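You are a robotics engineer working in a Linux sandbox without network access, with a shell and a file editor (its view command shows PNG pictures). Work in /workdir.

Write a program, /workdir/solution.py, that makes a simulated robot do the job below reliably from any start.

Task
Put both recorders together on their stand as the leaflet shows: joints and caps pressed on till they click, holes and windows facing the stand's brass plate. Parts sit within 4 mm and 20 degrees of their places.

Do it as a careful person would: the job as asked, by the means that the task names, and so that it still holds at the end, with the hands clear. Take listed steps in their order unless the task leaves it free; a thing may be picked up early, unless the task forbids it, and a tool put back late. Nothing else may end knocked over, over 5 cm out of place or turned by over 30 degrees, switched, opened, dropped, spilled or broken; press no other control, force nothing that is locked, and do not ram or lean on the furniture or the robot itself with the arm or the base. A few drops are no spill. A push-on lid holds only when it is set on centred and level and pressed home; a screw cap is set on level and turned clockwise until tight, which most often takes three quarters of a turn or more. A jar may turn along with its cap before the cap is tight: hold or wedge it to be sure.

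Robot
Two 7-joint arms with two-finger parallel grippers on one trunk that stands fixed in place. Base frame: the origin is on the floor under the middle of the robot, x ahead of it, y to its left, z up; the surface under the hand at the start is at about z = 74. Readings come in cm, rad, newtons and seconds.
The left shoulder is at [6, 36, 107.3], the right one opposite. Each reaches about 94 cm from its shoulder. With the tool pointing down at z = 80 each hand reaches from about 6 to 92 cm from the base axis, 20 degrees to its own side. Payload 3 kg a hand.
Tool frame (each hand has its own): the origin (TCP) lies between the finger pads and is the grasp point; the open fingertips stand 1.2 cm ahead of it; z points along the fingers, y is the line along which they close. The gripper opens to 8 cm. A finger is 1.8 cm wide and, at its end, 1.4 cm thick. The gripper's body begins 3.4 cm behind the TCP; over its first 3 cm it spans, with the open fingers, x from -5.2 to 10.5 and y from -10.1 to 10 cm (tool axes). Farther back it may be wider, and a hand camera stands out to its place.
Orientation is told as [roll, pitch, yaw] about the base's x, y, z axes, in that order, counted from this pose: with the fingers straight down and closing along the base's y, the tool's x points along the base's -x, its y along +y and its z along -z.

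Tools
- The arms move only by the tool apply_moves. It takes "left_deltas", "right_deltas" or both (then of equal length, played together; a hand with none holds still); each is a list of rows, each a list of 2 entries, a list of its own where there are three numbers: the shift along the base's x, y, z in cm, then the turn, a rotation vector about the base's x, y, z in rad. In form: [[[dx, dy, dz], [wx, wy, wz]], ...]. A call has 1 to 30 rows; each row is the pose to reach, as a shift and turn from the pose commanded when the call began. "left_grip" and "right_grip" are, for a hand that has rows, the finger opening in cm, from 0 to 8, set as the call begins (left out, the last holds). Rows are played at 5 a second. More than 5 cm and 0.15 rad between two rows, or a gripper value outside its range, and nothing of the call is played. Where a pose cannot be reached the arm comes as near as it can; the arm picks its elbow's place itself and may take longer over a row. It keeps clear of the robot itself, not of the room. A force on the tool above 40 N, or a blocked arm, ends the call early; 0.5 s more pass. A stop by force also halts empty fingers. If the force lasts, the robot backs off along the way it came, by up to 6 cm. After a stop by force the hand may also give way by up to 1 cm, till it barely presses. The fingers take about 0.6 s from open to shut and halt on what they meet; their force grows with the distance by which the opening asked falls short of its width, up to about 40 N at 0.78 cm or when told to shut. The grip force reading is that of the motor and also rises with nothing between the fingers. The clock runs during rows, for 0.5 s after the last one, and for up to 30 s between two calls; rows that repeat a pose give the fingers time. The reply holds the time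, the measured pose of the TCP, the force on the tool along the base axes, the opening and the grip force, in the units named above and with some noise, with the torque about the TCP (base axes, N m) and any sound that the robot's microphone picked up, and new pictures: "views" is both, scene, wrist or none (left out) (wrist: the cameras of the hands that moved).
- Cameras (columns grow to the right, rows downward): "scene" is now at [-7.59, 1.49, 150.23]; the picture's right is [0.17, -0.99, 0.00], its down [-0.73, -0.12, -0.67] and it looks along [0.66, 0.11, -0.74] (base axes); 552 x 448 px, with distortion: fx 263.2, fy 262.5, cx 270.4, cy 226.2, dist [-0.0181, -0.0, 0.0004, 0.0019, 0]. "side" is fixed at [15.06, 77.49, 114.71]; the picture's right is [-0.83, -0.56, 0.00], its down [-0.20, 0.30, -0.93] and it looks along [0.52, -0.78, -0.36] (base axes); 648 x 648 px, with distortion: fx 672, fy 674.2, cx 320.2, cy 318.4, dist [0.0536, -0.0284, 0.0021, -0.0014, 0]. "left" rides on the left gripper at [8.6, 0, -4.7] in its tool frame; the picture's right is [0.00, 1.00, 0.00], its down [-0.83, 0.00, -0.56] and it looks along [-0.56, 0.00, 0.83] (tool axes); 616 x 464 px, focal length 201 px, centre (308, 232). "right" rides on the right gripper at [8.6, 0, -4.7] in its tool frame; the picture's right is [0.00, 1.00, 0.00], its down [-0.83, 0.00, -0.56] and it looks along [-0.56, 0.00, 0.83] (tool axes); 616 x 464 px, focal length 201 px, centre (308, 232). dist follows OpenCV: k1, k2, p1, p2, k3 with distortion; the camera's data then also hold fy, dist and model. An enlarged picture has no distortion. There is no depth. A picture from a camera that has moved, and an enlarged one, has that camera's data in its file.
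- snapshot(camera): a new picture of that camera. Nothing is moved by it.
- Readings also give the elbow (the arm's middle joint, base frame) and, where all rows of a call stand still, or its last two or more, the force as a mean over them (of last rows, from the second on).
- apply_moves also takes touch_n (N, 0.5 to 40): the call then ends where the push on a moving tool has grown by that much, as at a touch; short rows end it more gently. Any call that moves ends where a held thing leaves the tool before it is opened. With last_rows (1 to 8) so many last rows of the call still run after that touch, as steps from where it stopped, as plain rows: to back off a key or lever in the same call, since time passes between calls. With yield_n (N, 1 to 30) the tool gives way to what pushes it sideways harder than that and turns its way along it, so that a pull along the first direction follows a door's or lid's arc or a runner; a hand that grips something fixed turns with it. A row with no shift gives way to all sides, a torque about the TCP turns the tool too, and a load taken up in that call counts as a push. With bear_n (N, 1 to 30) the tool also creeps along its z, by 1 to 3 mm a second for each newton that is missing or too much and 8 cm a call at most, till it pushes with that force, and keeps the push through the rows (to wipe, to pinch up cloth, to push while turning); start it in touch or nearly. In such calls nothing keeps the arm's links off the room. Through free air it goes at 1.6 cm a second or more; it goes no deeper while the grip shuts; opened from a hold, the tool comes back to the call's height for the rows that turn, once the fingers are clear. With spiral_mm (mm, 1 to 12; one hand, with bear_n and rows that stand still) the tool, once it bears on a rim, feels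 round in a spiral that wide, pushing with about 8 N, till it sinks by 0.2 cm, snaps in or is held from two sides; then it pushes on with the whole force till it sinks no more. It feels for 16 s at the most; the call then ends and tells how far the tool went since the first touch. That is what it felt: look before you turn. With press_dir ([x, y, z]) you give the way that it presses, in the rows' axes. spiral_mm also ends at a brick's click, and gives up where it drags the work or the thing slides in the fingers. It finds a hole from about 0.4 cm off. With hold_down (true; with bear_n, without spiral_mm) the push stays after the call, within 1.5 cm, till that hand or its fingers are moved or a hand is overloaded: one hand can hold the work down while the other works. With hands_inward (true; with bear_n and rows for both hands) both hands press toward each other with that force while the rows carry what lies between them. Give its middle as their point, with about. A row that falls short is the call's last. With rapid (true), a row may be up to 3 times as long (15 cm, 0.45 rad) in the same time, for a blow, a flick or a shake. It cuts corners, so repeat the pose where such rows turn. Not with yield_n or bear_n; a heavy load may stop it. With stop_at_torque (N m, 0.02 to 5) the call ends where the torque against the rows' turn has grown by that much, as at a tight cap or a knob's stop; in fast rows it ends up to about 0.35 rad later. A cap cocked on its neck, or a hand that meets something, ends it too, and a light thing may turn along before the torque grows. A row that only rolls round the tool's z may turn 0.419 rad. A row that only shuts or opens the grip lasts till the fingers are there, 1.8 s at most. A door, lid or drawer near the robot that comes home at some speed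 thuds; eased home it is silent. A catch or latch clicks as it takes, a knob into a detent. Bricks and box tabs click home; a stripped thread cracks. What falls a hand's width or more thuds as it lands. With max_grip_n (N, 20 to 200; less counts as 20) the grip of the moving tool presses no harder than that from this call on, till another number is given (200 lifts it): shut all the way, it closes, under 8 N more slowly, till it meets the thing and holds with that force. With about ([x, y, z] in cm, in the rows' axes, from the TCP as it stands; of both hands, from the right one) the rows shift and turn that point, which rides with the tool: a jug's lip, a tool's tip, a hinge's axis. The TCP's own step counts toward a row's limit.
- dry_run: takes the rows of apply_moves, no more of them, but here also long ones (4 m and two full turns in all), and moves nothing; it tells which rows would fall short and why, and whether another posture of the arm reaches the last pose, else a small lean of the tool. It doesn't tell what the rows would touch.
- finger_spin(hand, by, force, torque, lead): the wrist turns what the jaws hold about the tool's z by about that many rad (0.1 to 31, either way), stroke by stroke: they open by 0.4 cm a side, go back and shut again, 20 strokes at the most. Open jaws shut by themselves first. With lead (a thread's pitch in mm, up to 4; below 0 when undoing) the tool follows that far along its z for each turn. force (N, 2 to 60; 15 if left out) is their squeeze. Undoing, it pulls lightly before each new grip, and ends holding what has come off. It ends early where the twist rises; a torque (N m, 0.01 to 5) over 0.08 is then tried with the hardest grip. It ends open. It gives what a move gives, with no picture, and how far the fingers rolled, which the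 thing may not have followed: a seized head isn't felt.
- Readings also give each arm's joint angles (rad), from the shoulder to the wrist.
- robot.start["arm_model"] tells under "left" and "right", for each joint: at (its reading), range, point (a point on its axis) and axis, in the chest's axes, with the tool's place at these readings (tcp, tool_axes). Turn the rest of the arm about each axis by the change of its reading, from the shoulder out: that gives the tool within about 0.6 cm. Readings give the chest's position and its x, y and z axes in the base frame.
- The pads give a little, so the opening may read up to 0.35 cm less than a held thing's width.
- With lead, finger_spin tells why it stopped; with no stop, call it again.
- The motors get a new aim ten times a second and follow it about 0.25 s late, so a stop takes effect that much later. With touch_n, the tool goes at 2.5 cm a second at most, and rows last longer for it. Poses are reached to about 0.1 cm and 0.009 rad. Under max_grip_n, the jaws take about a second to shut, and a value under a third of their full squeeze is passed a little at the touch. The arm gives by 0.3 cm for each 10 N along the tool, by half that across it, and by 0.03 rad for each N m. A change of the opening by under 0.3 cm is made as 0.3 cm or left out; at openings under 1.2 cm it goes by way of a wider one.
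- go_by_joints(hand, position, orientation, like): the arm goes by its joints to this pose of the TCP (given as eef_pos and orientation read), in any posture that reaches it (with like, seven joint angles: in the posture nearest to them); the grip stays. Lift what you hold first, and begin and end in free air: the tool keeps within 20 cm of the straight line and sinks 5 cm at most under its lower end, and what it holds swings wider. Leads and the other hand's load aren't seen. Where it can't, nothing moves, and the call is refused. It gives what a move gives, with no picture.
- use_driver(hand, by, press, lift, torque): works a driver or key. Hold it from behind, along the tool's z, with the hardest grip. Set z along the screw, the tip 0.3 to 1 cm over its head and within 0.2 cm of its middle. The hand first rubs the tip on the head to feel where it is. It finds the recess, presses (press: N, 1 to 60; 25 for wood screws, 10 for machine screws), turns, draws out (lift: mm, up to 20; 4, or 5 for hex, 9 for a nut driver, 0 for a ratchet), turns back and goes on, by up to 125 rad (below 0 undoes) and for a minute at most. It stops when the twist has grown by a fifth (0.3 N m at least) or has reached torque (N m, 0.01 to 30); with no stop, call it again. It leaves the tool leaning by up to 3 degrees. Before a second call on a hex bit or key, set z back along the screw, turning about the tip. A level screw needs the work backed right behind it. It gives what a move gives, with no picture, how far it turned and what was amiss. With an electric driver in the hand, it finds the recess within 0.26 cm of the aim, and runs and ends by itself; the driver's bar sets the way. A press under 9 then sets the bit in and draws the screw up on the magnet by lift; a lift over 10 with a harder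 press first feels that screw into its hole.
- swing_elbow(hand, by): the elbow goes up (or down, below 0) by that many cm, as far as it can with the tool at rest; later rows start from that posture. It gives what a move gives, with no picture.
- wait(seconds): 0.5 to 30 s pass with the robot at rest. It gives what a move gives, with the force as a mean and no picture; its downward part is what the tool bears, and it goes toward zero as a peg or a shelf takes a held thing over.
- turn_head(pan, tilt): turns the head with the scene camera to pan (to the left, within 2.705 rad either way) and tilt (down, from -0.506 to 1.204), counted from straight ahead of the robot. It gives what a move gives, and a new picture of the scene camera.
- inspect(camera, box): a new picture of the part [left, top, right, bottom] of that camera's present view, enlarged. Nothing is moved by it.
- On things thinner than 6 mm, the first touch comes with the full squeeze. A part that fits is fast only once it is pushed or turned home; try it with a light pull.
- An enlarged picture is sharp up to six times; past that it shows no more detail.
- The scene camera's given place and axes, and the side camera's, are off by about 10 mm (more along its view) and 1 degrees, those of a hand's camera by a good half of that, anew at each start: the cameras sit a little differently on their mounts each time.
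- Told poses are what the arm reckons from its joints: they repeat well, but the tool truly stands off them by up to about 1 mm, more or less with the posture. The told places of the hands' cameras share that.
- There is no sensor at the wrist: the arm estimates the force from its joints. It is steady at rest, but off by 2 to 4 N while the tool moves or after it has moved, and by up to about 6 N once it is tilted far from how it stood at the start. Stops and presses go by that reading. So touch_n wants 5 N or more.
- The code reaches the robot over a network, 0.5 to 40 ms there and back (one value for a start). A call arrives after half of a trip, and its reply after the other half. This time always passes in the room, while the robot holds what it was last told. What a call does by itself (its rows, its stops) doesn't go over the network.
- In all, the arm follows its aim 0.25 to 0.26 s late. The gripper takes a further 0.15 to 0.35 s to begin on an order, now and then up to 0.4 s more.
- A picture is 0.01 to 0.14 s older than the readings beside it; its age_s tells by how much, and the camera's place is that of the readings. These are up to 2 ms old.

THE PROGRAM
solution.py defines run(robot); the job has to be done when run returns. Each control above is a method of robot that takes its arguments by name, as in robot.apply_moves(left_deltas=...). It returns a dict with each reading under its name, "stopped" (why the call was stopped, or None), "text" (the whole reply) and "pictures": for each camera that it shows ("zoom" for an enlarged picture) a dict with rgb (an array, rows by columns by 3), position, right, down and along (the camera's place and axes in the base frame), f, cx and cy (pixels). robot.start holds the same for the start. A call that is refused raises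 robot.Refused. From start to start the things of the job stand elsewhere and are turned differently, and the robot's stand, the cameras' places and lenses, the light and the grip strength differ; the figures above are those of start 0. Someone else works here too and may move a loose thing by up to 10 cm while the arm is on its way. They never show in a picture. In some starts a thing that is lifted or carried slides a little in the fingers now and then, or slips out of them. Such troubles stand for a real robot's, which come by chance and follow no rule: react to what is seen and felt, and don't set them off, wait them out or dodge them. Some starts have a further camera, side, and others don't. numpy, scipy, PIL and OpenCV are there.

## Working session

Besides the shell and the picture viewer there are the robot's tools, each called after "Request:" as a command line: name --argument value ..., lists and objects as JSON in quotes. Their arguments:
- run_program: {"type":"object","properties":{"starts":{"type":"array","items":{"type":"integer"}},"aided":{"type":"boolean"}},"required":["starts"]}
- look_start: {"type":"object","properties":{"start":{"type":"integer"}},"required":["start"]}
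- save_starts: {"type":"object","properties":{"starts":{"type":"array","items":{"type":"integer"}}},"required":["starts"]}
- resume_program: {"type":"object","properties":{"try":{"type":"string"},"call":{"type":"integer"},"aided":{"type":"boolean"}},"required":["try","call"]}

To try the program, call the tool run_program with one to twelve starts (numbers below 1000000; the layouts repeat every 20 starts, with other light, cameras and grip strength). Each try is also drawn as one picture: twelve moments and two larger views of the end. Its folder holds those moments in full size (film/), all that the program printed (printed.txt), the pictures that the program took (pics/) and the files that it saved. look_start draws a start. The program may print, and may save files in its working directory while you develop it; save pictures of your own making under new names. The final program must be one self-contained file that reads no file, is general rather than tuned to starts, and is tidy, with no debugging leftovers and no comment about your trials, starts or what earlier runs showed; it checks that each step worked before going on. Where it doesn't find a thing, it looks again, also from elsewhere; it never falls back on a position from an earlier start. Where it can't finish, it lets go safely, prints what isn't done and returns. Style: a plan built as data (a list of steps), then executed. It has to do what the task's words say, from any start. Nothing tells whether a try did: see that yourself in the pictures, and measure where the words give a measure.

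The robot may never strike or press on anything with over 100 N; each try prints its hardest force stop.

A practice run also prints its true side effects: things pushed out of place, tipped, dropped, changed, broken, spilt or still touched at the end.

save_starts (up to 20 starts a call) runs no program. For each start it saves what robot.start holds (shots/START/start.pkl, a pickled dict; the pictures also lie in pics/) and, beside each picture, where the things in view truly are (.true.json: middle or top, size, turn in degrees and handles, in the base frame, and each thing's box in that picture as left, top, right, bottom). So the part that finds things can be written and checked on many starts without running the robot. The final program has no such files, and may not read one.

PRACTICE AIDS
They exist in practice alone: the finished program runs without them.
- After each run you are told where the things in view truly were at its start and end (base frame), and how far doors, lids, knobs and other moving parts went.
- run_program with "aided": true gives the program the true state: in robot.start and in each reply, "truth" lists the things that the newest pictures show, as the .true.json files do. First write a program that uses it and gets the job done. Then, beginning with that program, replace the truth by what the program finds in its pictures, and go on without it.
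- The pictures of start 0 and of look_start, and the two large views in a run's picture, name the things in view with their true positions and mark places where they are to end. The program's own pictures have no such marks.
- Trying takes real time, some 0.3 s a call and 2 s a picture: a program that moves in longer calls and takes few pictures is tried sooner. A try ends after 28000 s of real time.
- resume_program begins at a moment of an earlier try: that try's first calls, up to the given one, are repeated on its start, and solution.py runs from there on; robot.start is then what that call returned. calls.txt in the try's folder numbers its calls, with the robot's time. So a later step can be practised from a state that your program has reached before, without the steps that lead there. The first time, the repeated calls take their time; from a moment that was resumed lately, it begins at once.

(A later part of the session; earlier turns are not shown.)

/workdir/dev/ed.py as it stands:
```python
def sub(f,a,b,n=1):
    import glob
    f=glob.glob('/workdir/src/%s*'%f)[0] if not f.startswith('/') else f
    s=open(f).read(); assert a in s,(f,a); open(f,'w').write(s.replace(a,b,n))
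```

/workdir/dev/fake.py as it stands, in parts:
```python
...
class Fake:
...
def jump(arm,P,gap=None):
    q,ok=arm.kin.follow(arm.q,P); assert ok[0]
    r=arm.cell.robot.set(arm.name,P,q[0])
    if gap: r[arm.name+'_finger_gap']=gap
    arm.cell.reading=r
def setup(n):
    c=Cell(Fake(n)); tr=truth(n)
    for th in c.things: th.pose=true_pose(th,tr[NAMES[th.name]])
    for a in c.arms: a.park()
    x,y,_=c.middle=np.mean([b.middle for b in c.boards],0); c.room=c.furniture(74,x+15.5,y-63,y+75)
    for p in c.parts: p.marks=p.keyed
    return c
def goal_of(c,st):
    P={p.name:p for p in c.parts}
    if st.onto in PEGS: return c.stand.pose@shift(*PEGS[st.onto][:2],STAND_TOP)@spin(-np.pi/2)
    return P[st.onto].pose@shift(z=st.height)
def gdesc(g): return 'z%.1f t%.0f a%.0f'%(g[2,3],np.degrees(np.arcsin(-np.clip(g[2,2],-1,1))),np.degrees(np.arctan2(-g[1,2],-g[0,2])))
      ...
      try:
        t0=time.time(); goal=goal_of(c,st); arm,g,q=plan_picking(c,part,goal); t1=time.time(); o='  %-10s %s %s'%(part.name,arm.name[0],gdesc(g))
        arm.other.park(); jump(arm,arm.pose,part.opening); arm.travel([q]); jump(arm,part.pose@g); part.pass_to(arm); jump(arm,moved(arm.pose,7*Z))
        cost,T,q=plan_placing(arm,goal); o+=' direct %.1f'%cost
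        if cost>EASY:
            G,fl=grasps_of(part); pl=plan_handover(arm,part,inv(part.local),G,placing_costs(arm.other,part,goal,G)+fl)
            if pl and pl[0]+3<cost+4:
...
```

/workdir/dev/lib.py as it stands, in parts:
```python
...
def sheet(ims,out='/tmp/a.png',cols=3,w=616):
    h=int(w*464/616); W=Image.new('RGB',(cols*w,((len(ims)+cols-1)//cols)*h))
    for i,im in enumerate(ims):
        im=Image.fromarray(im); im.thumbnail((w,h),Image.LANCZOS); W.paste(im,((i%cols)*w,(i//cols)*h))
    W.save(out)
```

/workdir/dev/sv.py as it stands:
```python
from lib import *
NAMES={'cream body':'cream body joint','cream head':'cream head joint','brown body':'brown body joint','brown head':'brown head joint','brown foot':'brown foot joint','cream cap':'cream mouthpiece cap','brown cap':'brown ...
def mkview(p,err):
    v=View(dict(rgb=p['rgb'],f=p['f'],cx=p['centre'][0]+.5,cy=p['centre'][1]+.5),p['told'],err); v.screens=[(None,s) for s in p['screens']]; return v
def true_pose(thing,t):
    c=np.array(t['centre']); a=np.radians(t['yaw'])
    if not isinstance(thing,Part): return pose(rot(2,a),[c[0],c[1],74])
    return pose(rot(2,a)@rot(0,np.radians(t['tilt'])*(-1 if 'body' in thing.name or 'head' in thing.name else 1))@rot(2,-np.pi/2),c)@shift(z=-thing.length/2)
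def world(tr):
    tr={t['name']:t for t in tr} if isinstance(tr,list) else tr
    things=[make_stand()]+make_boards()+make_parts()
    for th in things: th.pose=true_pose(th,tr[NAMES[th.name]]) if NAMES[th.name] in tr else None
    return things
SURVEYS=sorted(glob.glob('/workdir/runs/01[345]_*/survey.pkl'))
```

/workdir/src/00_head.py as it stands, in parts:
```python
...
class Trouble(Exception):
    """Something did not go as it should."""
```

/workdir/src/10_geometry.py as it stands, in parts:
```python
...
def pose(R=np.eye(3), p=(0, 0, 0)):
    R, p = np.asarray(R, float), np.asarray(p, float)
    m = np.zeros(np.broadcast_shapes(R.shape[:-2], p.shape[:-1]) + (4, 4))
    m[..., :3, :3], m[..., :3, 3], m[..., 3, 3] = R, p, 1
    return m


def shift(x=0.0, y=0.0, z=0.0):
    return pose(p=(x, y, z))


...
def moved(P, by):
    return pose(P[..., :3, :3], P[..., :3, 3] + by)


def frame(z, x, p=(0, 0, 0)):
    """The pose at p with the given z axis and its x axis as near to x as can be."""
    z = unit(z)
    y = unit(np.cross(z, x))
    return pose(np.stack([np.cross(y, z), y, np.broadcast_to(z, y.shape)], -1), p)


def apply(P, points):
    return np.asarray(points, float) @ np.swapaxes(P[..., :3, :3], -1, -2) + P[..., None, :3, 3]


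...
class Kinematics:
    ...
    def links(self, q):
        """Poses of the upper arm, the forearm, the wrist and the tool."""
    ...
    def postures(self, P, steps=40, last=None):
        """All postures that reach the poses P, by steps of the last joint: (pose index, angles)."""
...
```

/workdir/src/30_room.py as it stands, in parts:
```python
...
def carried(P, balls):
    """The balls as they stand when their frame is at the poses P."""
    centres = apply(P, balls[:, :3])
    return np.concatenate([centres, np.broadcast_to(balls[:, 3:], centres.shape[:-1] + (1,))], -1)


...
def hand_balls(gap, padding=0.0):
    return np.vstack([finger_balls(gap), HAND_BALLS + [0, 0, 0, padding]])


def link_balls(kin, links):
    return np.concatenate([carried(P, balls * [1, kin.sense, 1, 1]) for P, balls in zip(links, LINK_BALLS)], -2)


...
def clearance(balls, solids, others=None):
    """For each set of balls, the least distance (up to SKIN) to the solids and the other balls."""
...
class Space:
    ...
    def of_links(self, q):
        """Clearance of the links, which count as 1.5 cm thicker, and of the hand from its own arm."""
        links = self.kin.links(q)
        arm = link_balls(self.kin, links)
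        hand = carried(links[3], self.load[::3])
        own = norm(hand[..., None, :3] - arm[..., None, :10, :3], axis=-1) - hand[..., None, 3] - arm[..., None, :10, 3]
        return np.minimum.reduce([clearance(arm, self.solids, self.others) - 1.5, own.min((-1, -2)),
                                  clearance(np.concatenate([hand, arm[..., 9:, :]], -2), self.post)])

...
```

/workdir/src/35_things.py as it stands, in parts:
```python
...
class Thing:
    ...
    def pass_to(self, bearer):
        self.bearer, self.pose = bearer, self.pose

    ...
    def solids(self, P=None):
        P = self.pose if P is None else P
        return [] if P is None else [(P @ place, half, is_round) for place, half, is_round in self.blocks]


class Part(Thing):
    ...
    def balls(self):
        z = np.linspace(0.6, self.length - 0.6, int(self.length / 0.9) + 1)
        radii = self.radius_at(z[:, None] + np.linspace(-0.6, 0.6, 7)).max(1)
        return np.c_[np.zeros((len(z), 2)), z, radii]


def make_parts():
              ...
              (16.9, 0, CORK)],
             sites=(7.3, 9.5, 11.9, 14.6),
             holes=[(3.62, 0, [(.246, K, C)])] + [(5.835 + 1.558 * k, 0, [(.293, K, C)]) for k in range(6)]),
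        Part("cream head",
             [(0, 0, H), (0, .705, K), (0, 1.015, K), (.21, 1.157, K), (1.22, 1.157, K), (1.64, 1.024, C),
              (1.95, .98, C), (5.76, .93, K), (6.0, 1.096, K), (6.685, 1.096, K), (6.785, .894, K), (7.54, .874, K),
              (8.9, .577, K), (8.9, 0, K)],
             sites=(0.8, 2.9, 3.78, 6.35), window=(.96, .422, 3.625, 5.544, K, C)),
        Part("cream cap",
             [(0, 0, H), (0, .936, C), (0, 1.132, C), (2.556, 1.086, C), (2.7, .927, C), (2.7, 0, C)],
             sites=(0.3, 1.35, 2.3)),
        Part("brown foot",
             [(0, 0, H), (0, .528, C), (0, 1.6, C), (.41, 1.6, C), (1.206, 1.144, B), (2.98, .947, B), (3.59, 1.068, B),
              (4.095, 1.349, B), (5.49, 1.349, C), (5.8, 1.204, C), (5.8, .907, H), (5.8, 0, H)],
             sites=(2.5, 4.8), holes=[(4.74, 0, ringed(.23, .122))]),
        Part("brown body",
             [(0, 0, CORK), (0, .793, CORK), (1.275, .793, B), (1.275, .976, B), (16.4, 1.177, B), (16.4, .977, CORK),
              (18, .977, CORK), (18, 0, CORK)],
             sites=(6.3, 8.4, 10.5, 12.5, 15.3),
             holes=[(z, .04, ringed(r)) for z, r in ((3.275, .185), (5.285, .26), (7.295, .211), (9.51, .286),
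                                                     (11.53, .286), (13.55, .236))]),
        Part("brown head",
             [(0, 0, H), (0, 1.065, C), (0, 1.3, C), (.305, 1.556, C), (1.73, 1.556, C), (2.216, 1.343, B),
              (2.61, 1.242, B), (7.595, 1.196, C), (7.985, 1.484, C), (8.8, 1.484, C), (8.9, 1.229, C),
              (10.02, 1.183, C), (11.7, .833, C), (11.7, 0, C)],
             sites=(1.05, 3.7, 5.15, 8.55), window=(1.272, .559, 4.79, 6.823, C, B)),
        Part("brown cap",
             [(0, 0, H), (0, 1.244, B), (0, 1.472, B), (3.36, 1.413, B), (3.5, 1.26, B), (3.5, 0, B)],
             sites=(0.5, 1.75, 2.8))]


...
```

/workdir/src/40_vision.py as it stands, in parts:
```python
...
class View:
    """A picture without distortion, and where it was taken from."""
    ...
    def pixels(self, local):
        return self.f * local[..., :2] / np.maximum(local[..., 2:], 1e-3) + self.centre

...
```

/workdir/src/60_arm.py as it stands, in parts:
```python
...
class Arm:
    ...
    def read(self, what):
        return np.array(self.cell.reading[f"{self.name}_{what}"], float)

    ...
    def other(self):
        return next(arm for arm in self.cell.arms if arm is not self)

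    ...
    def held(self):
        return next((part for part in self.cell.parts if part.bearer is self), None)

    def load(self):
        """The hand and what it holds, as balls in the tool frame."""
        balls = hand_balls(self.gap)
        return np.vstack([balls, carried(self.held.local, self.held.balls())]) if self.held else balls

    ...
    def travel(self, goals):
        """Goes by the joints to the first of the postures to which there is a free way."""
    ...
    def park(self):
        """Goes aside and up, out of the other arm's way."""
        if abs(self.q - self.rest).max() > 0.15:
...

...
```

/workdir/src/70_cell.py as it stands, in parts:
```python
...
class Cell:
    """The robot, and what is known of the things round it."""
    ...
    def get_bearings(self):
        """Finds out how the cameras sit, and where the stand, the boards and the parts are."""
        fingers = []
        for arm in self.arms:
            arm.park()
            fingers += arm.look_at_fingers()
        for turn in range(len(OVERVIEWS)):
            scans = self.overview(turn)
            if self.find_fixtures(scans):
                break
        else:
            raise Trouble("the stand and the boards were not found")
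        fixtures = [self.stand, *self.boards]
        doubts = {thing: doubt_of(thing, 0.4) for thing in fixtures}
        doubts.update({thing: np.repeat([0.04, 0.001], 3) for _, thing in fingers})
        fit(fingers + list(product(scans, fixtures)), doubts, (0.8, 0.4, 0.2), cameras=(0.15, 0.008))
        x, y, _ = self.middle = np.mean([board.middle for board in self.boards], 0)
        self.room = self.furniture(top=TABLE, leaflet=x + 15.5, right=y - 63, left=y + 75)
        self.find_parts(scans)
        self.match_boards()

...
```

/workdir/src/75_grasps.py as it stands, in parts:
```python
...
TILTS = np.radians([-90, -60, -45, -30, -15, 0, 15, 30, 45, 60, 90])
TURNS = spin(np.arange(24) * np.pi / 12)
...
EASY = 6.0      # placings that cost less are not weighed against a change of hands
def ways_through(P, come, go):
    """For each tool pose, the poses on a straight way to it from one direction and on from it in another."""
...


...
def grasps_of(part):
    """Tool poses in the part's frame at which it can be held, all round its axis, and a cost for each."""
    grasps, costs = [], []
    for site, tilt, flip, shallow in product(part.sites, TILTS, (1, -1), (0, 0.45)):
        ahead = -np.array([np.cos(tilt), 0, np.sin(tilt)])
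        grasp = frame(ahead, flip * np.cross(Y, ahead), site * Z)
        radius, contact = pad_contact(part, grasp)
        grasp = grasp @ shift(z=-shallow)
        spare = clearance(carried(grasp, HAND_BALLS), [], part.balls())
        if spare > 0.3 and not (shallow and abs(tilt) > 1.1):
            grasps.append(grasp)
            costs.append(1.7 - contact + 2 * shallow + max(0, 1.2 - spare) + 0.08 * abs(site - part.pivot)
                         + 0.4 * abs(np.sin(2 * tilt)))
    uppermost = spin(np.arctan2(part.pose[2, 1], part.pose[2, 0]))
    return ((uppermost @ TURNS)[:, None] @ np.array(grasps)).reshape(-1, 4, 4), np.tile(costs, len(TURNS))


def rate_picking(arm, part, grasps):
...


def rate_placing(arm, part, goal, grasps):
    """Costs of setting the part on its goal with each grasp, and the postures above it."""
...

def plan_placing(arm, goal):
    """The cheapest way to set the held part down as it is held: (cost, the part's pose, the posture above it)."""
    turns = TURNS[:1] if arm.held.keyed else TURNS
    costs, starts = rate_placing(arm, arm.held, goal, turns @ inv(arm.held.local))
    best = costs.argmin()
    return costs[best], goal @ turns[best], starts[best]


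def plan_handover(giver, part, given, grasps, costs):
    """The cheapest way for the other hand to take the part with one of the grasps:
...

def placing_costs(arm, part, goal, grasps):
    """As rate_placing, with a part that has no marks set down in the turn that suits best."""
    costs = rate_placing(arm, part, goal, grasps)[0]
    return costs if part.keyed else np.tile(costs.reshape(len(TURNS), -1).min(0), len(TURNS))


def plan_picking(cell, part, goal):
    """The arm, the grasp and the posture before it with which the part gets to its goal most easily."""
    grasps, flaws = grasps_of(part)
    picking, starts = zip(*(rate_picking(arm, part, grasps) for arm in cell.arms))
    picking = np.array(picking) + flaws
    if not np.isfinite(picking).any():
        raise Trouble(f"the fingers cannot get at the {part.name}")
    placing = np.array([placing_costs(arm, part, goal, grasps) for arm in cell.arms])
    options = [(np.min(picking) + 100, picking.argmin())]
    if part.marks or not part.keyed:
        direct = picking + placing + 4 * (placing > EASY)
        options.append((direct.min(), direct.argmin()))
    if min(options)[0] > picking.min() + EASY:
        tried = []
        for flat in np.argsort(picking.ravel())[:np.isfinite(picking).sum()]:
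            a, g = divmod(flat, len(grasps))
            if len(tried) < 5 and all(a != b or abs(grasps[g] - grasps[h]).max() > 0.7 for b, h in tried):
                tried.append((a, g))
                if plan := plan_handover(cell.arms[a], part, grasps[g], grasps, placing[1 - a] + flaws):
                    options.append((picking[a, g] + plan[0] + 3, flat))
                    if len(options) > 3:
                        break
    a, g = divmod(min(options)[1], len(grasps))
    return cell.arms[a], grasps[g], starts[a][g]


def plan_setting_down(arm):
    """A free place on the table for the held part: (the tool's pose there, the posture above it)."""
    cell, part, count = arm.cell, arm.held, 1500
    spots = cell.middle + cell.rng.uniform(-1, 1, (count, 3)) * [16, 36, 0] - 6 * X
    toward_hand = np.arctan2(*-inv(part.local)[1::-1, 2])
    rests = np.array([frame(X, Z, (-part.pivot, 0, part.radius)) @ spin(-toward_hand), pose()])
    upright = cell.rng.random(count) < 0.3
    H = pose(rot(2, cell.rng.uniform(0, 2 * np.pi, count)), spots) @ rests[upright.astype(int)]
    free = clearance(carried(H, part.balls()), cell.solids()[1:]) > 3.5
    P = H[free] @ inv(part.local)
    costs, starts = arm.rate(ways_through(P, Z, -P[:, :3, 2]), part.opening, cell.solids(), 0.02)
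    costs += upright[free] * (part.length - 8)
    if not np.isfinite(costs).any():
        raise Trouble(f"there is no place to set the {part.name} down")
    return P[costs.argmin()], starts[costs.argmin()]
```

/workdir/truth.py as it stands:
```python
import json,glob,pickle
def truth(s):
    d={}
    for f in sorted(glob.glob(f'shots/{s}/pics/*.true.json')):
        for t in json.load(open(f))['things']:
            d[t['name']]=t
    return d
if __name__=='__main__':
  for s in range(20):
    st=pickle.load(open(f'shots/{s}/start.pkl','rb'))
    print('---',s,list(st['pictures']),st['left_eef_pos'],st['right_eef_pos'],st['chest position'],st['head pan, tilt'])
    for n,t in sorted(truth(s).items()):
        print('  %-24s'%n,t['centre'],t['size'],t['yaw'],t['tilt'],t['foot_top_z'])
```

View /tmp/a.png

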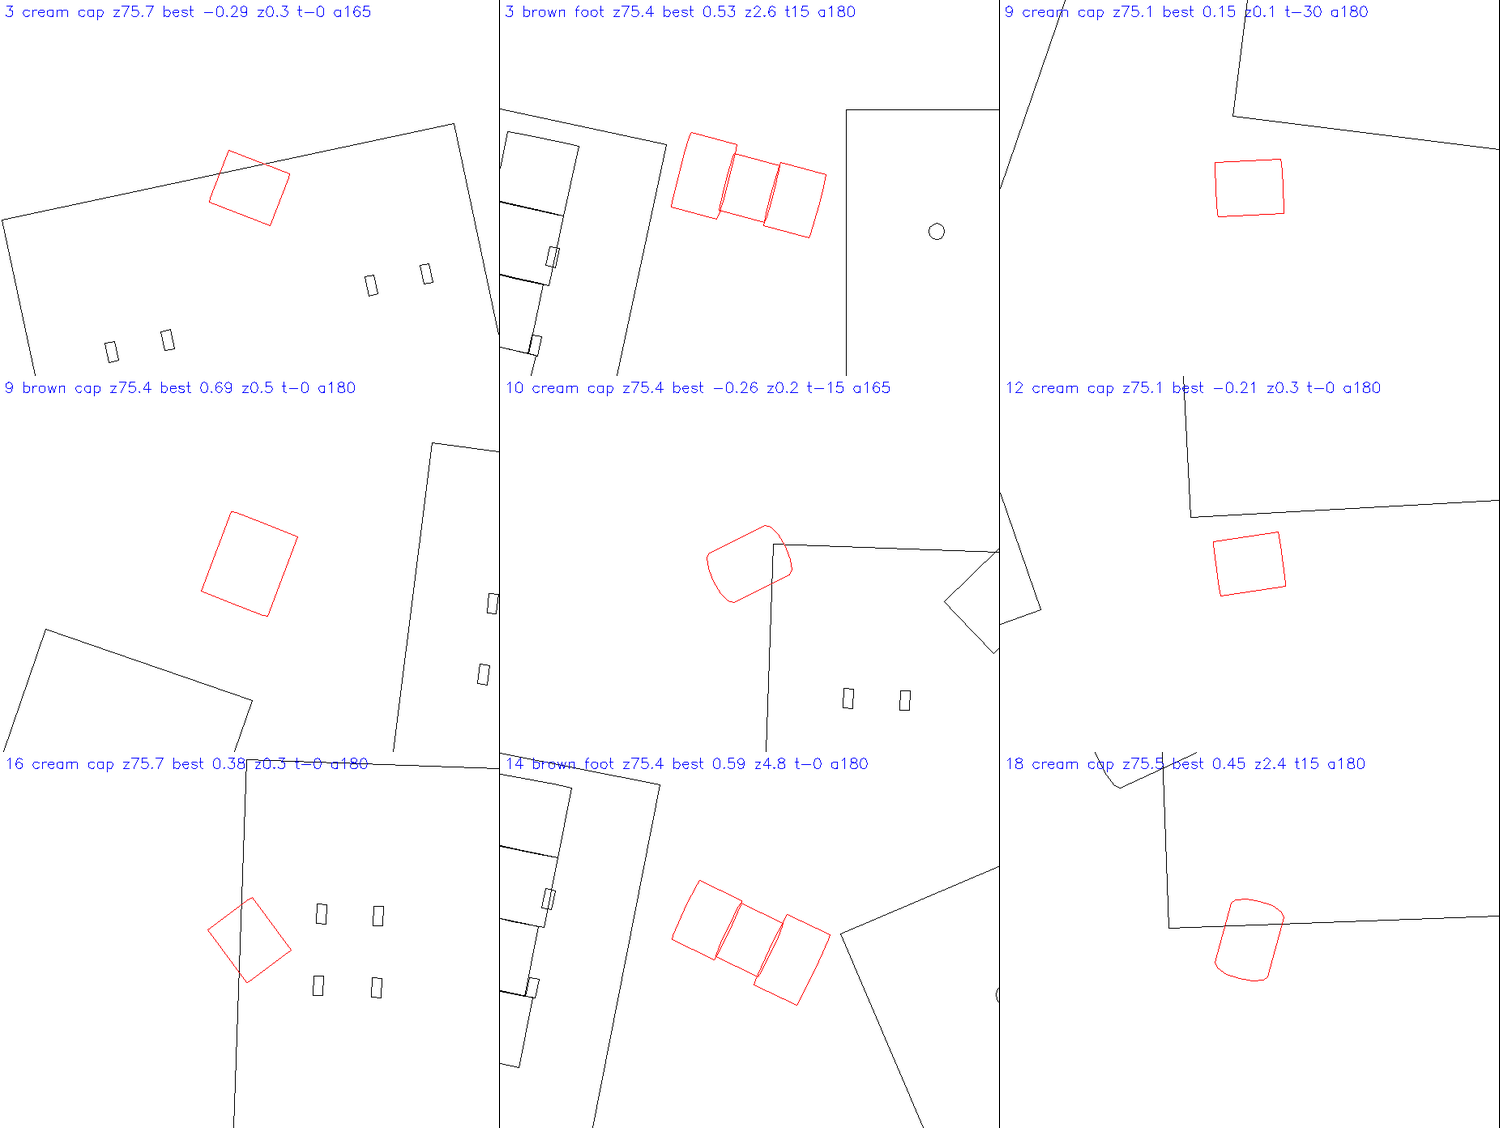

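```bash
cd /workdir/dev; cat > q.py <<'E'
from fake import *
for n,name in ((3,'cream cap'),(3,'brown foot'),(9,'brown cap'),(10,'cream cap')):
    c=setup(n); k=[p.name for p in c.parts].index(name); part=c.parts[k]
    for p,st in zip(c.parts[:k],PLAN): p.pose=goal_of(c,st)
    G,fl=grasps_of(part); P=part.pose@G; W=ways_through(P,-P[:,:3,2],Z)
    names=['table','leaflet','back','mast','right','left']+[t.name for t in c.things if t is not part for s in t.solids()]
    S=c.solids(part)
    cl=clearance(carried(W,hand_balls(part.opening,.4)),S).min(1)
    print(n,name,part.middle,c.middle,c.stand.middle)
    for b in np.argsort(-cl)[:6]:
        each=[clearance(carried(W[b],hand_balls(part.opening,.4)),[s]).min() for s in S]
        o='  %s cl %.2f %s |'%(gdesc(G[b]),cl[b],names[np.argmin(each)])
        for a in c.arms:
            i,q=a.kin.postures(P[b],30)
            if not len(q): o+=' %s none'%a.name; continue
            L=link_balls(a.kin,a.kin.links(q)); r=clearance(L,S); j=r.argmax(); each=[clearance(L[j],[s]) for s in S]; bb=clearance(L[j][:,None],S).argmin()
            o+=' %s %.1f %s ball%d'%(a.name,r[j],names[np.argmin(each)],bb)
        print(o)
E
python3 q.py
```

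```text
3 cream cap [ 70.  -20.8  75.7] [59.55  4.85 74.  ] [59.4  8.4 76.6]
  z1.4 t-0 a165 cl -0.29 sopranino board | left none right 4.0 table ball0
  z1.4 t-0 a165 cl -0.29 sopranino board | left none right 4.0 table ball0
  z0.3 t-0 a165 cl -0.29 sopranino board | left none right 4.0 table ball0
  z0.3 t-0 a165 cl -0.29 sopranino board | left none right 4.0 table ball0
  z2.3 t-0 a165 cl -0.29 sopranino board | left none right 4.0 table ball0
  z2.3 t-0 a165 cl -0.29 sopranino board | left none right 4.0 table ball0
3 brown foot [66.2 16.9 75.4] [59.55  4.85 74.  ] [59.4  8.4 76.6]
  z2.5 t-0 a180 cl 0.32 brown head | left 1.3 cream cap ball14 right none
  z2.5 t-0 a-165 cl -0.11 table | left 3.1 cream head ball16 right 1.0 cream head ball12
  z2.5 t-0 a180 cl -0.12 brown head | left 1.3 cream cap ball14 right none
  z4.8 t-0 a-165 cl -0.20 table | left 1.2 cream head ball16 right 0.6 cream head ball13
  z2.3 t-30 a-165 cl -0.33 table | left 4.0 table ball0 right none
  z4.8 t-0 a180 cl -0.49 cream head | left -1.0 cream cap ball14 right -4.5 cream head ball13
9 brown cap [73.1 -9.2 75.4] [67.65  0.45 74.  ] [59.5 -1.8 76.6]
  z1.8 t-0 a180 cl 0.67 table | left none right 1.0 cream head ball10
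  z2.8 t-0 a180 cl 0.65 table | left -4.5 cream head ball12 right 1.2 cream head ball10
  z0.4 t-15 a180 cl 0.56 table | left none right 1.0 cream cap ball10
  z0.5 t-0 a180 cl 0.46 leaflet | left none right 1.0 cream head ball10
  z0.3 t-30 a180 cl 0.45 table | left none right none
  z1.5 t-30 a180 cl 0.43 table | left none right none
10 cream cap [ 85.2 -21.3  75.4] [75.  -4.8 74. ] [69.6 -5.  76.6]
  z0.2 t-15 a165 cl -0.26 sopranino board | left none right 4.0 table ball0
  z0.2 t-15 a165 cl -0.26 sopranino board | left none right 4.0 table ball0
  z2.5 t30 a180 cl -0.35 leaflet | left none right -4.9 cream body ball11
  z0.3 t-0 a165 cl -0.39 sopranino board | left none right 3.7 cream head ball10
  z0.3 t-0 a165 cl -0.39 sopranino board | left none right 3.7 cream head ball10
  z2.2 t-15 a165 cl -0.39 sopranino board | left none right 2.3 cream head ball10
```

```bash
cd /workdir/dev; python3 - <<'E'
from ed import sub
sub('75','product(part.sites, TILTS, (1, -1), (0, 0.45))','product(part.sites, TILTS, (1, -1), (0, 0.45, 0.78))')
sub('75','1.7 - contact + 2 * shallow +','1.7 - contact + 5 * shallow ** 2 +')
sub('75','''def placing_costs(arm, part, goal, grasps):
    """As rate_placing, with a part that has no marks set down in the turn that suits best."""
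    costs = rate_placing(arm, part, goal, grasps)[0]
    return costs if part.keyed else np.tile(costs.reshape(len(TURNS), -1).min(0), len(TURNS))
''','''def placing_costs(arm, part, goal, grasps, wanted, any_turn):
    """The costs of placing with the wanted ones of all the grasps, if need be in the turn that suits best."""
    wanted, costs = wanted.reshape(len(TURNS), -1), np.full(len(grasps), np.inf)
    rated = np.flatnonzero(wanted.any(0) & (np.arange(len(TURNS)) % 2 == 0)[:, None] if any_turn else wanted)
    costs[rated] = rate_placing(arm, part, goal, grasps[rated])[0]
    return np.tile(costs.reshape(wanted.shape).min(0), len(TURNS)) if any_turn else costs


def taking_costs(arm, part, goal, grasps, flaws):
    return flaws + placing_costs(arm, part, goal, grasps, flaws < 2.5, not part.keyed)
''')
sub('75','''def plan_placing(arm, goal):''','''def plan_placing(arm, goal, any_turn):''')
sub('75','''TURNS[:1] if arm.held.keyed else TURNS''','''TURNS if any_turn else TURNS[:1]''')
s=open('/workdir/src/75_grasps.py').read()
a=s.index('def plan_picking'); b=s.index('def plan_setting_down')
s=s[:a]+'''def plan_picking(cell, part, goal, loose_fit):
    """The arm, the grasp and the posture before it with which the part gets to its goal most easily."""
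    grasps, flaws = grasps_of(part)
    picking, starts = zip(*(rate_picking(arm, part, grasps) for arm in cell.arms))
    picking = np.array(picking) + flaws
    if not np.isfinite(picking).any():
        raise Trouble(f"the fingers cannot get at the {part.name}")
    options = [(picking.min() + 100, picking.argmin())]

    def weigh_placing(any_turn, extra):
        placing = np.array([placing_costs(arm, part, goal, grasps, costs < picking.min() + 8, any_turn)
                            for arm, costs in zip(cell.arms, picking)])
        total = picking + placing + 4 * (placing > EASY) + extra
        options.append((total.min(), total.argmin()))

    weigh_placing(not part.marks, 0)
    if loose_fit and part.marks and min(options)[0] > picking.min() + EASY:
        weigh_placing(True, 2 * EASY)
    if min(options)[0] > picking.min() + (4 if loose_fit else 1) * EASY:
        taking = [taking_costs(arm.other, part, goal, grasps, flaws) for arm in cell.arms]
        tried, enough = [], len(options) + 2
        for flat in np.argsort(picking.ravel())[:np.isfinite(picking).sum()]:
            a, g = divmod(flat, len(grasps))
            if len(tried) < 6 and len(options) < enough and all(a != b or abs(grasps[g] - grasps[h]).max() > 0.7 for b, h in tried):
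                tried.append((a, g))
                if plan := plan_handover(cell.arms[a], part, grasps[g], grasps, taking[a]):
                    options.append((picking[a, g] + plan[0] + 3, flat))
    a, g = divmod(min(options)[1], len(grasps))
    return cell.arms[a], grasps[g], starts[a][g]


'''+s[b:]
open('/workdir/src/75_grasps.py','w').write(s)
sub('30','clearance(arm, self.solids, self.others) - 1.5','clearance(arm, self.solids, self.others) - 1.0')
sub('30','count as 1.5 cm thicker','count as 1 cm thicker')
sub('70','leaflet=x + 15.5','leaflet=x + 16.3')
f='/workdir/dev/fake.py'
sub(f,"plan_picking(c,part,goal)","plan_picking(c,part,goal,not st.clicks)")
sub(f,"x+15.5","x+16.3")
sub(f,"plan_placing(arm,goal)","plan_placing(arm,goal,not part.keyed)",9)
sub(f,"        if cost>EASY:\n","        if cost>EASY and not st.clicks:\n            cost,T,q=plan_placing(arm,goal,True); o+=' anyturn %.1f'%cost\n            arm.other.park(); arm.travel([q]); jump(arm,T@inv(part.local)); part.pass_to(None); jump(arm,arm.pose@shift(z=-7))\n            arm,g,q=plan_picking(c,part,goal,True); o+=' repick %s %s'%(arm.name[0],gdesc(g)); arm.other.park(); jump(arm,arm.pose,part.opening); arm.travel([q]); jump(arm,part.pose@g); part.pass_to(arm); jump(arm,moved(arm.pose,7*Z)); cost,T,q=plan_placing(arm,goal,False); o+=' direct %.1f'%cost\n        if cost>EASY:\n")
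sub(f,"placing_costs(arm.other,part,goal,G)+fl","taking_costs(arm.other,part,goal,G,fl)")
sub(f,"o='  %-10s %s %s'%(part.name,arm.name[0],gdesc(g))","o='  %-10s %s %s s%.2f'%(part.name,arm.name[0],gdesc(g),np.hypot(*g[:2,3]))")
E
(python3 fake.py 1 3 4 9 10 12 > /tmp/f0.txt 2>&1 &  python3 fake.py 11 13 14 16 17 19 > /tmp/f1.txt 2>&1; wait); cat /tmp/f0.txt /tmp/f1.txt
cat > q.py <<'E'
from fake import *
import json
ims=[]
for n in (0,10,5):
    st=pickle.load(open(f'/workdir/shots/{n}/start.pkl','rb')); c=Cell(Fake(n))
    for cam in ('side','scene'):
        if cam not in st['pictures']: continue
        p=st['pictures'][cam]; v=View(p,frame(p['along'],p['right'],p['position']),np.eye(4),None); im=np.ascontiguousarray(p['rgb']).astype(np.uint8); im=cv2.resize(im,None,fx=2,fy=2)
        for a in c.arms:
            B=a.balls(); L=apply(inv(v.pose),B[:,:3])
            for l,r in zip(L,B[:,3]):
                if l[2]>5: cv2.circle(im,tuple(np.int32(v.pixels(l)*2)),int(2*r*v.f/l[2]),(255,0,0),1,cv2.LINE_AA)
        ims.append(im)
sheet(ims[:4],cols=2,w=900)
E
python3 q.py
```

```text
layout 1
  cream body r z9.5 t-0 a-0 s0.00 direct inf anyturn 1.2 repick l z14.6 t-0 a-120 direct 0.5   t 1.8 2.6 calls 27
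  cream head r z3.8 t-0 a-0 s0.00 direct inf hand 2.4 z0.8 t-0 a180 then 0.6   t 5.2 1.8 calls 51
  cream cap  r z1.4 t-0 a180 s0.45 direct 0.5   t 2.1 0.1 calls 64
  brown foot l z4.8 t90 a-120 s0.00 direct 0.3   t 1.4 0.2 calls 74
  brown body l z8.4 t-0 a-0 s0.00 direct inf hand -0.4 z15.3 t15 a-165 then 0.4   t 3.3 1.7 calls 95
  brown head l z5.2 t-0 a-0 s0.00 direct inf hand 2.2 z8.6 t-0 a-165 then 0.3   t 2.8 1.2 calls 117
  brown cap  r z1.5 t-30 a180 s0.39 direct 0.7   t 1.3 0.5 calls 129
layout 3
  cream body r z9.5 t-0 a-0 s0.00 direct 0.6   t 1.3 0.1 calls 14
  cream head r z3.8 t-0 a-0 s0.00 direct 0.4   t 1.8 0.1 calls 25
  !! cream cap the fingers cannot get at the cream cap   cream head r z3.8 t-0 a-0 s0.00 direct 0.4
Traceback (most recent call last):
  File "/workdir/dev/fake.py", line 38, in <module>
    arm.other.park(); arm.travel([q]); jump(arm,T@inv(part.local)); part.pass_to(None); jump(arm,arm.pose@shift(z=-7))
                                       ~~~~^^^^^^^^^^^^^^^^^^^^^^^
  File "/workdir/dev/fake.py", line 12, in jump
    q,ok=arm.kin.follow(arm.q,P); assert ok[0]
                                         ~~^^^
AssertionError
layout 11
  cream body r z9.5 t-0 a-0 s0.00 direct 0.6   t 1.6 0.0 calls 13
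  cream head r z3.8 t-0 a-0 s0.00 direct 0.5   t 1.9 0.1 calls 25
  cream cap  r z1.4 t-0 a180 s0.45 direct 0.4   t 1.3 0.1 calls 36
  brown foot l z4.8 t-0 a180 s0.78 direct inf anyturn 1.4 repick l z4.8 t90 a-41 direct 0.4   t 1.1 2.1 calls 60
  brown body l z10.5 t15 a-0 s0.00 direct 0.6   t 1.4 0.5 calls 70
  brown head l z5.2 t-0 a-0 s0.00 direct 0.4   t 1.4 0.5 calls 81
  brown cap  r z1.8 t-0 a180 s0.45 direct 0.6   t 1.8 0.2 calls 93
layout 13
  cream body r z9.5 t-0 a-0 s0.00 direct inf anyturn 0.6 repick l z11.9 t30 a45 direct 0.4   t 1.7 2.3 calls 26
  cream head r z0.8 t-0 a-0 s0.00 direct inf hand -0.0 z6.3 t-0 a180 then 0.4   t 4.4 1.4 calls 46
  cream cap  r z1.4 t-0 a180 s0.45 direct 0.4   t 1.2 0.2 calls 58
  brown foot l z4.8 t60 a-165 s0.00 direct 0.7   t 1.4 0.5 calls 70
  brown body l z8.4 t-0 a-0 s0.00 direct inf hand 0.6 z15.3 t30 a-150 then 0.6   t 3.3 1.2 calls 90
  brown head l z5.2 t-15 a-0 s0.00 direct inf hand 2.9 z8.6 t15 a165 then 0.6   t 2.4 1.1 calls 113
  brown cap  r z1.8 t-0 a180 s0.45 direct 0.6   t 1.3 0.2 calls 123
layout 14
  cream body r z11.9 t15 a-0 s0.00 direct 1.0   t 0.9 0.0 calls 12
  cream head l z0.8 t-0 a-0 s0.00 direct 0.5   t 1.3 0.3 calls 26
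  cream cap  r z1.4 t-0 a180 s0.45 direct 0.5   t 1.2 0.2 calls 38
Traceback (most recent call last):
  File "/workdir/dev/fake.py", line 38, in <module>
    arm.other.park(); arm.travel([q]); jump(arm,T@inv(part.local)); part.pass_to(None); jump(arm,arm.pose@shift(z=-7))
                                       ~~~~^^^^^^^^^^^^^^^^^^^^^^^
  File "/workdir/dev/fake.py", line 12, in jump
    q,ok=arm.kin.follow(arm.q,P); assert ok[0]
                                         ~~^^^
AssertionError
```

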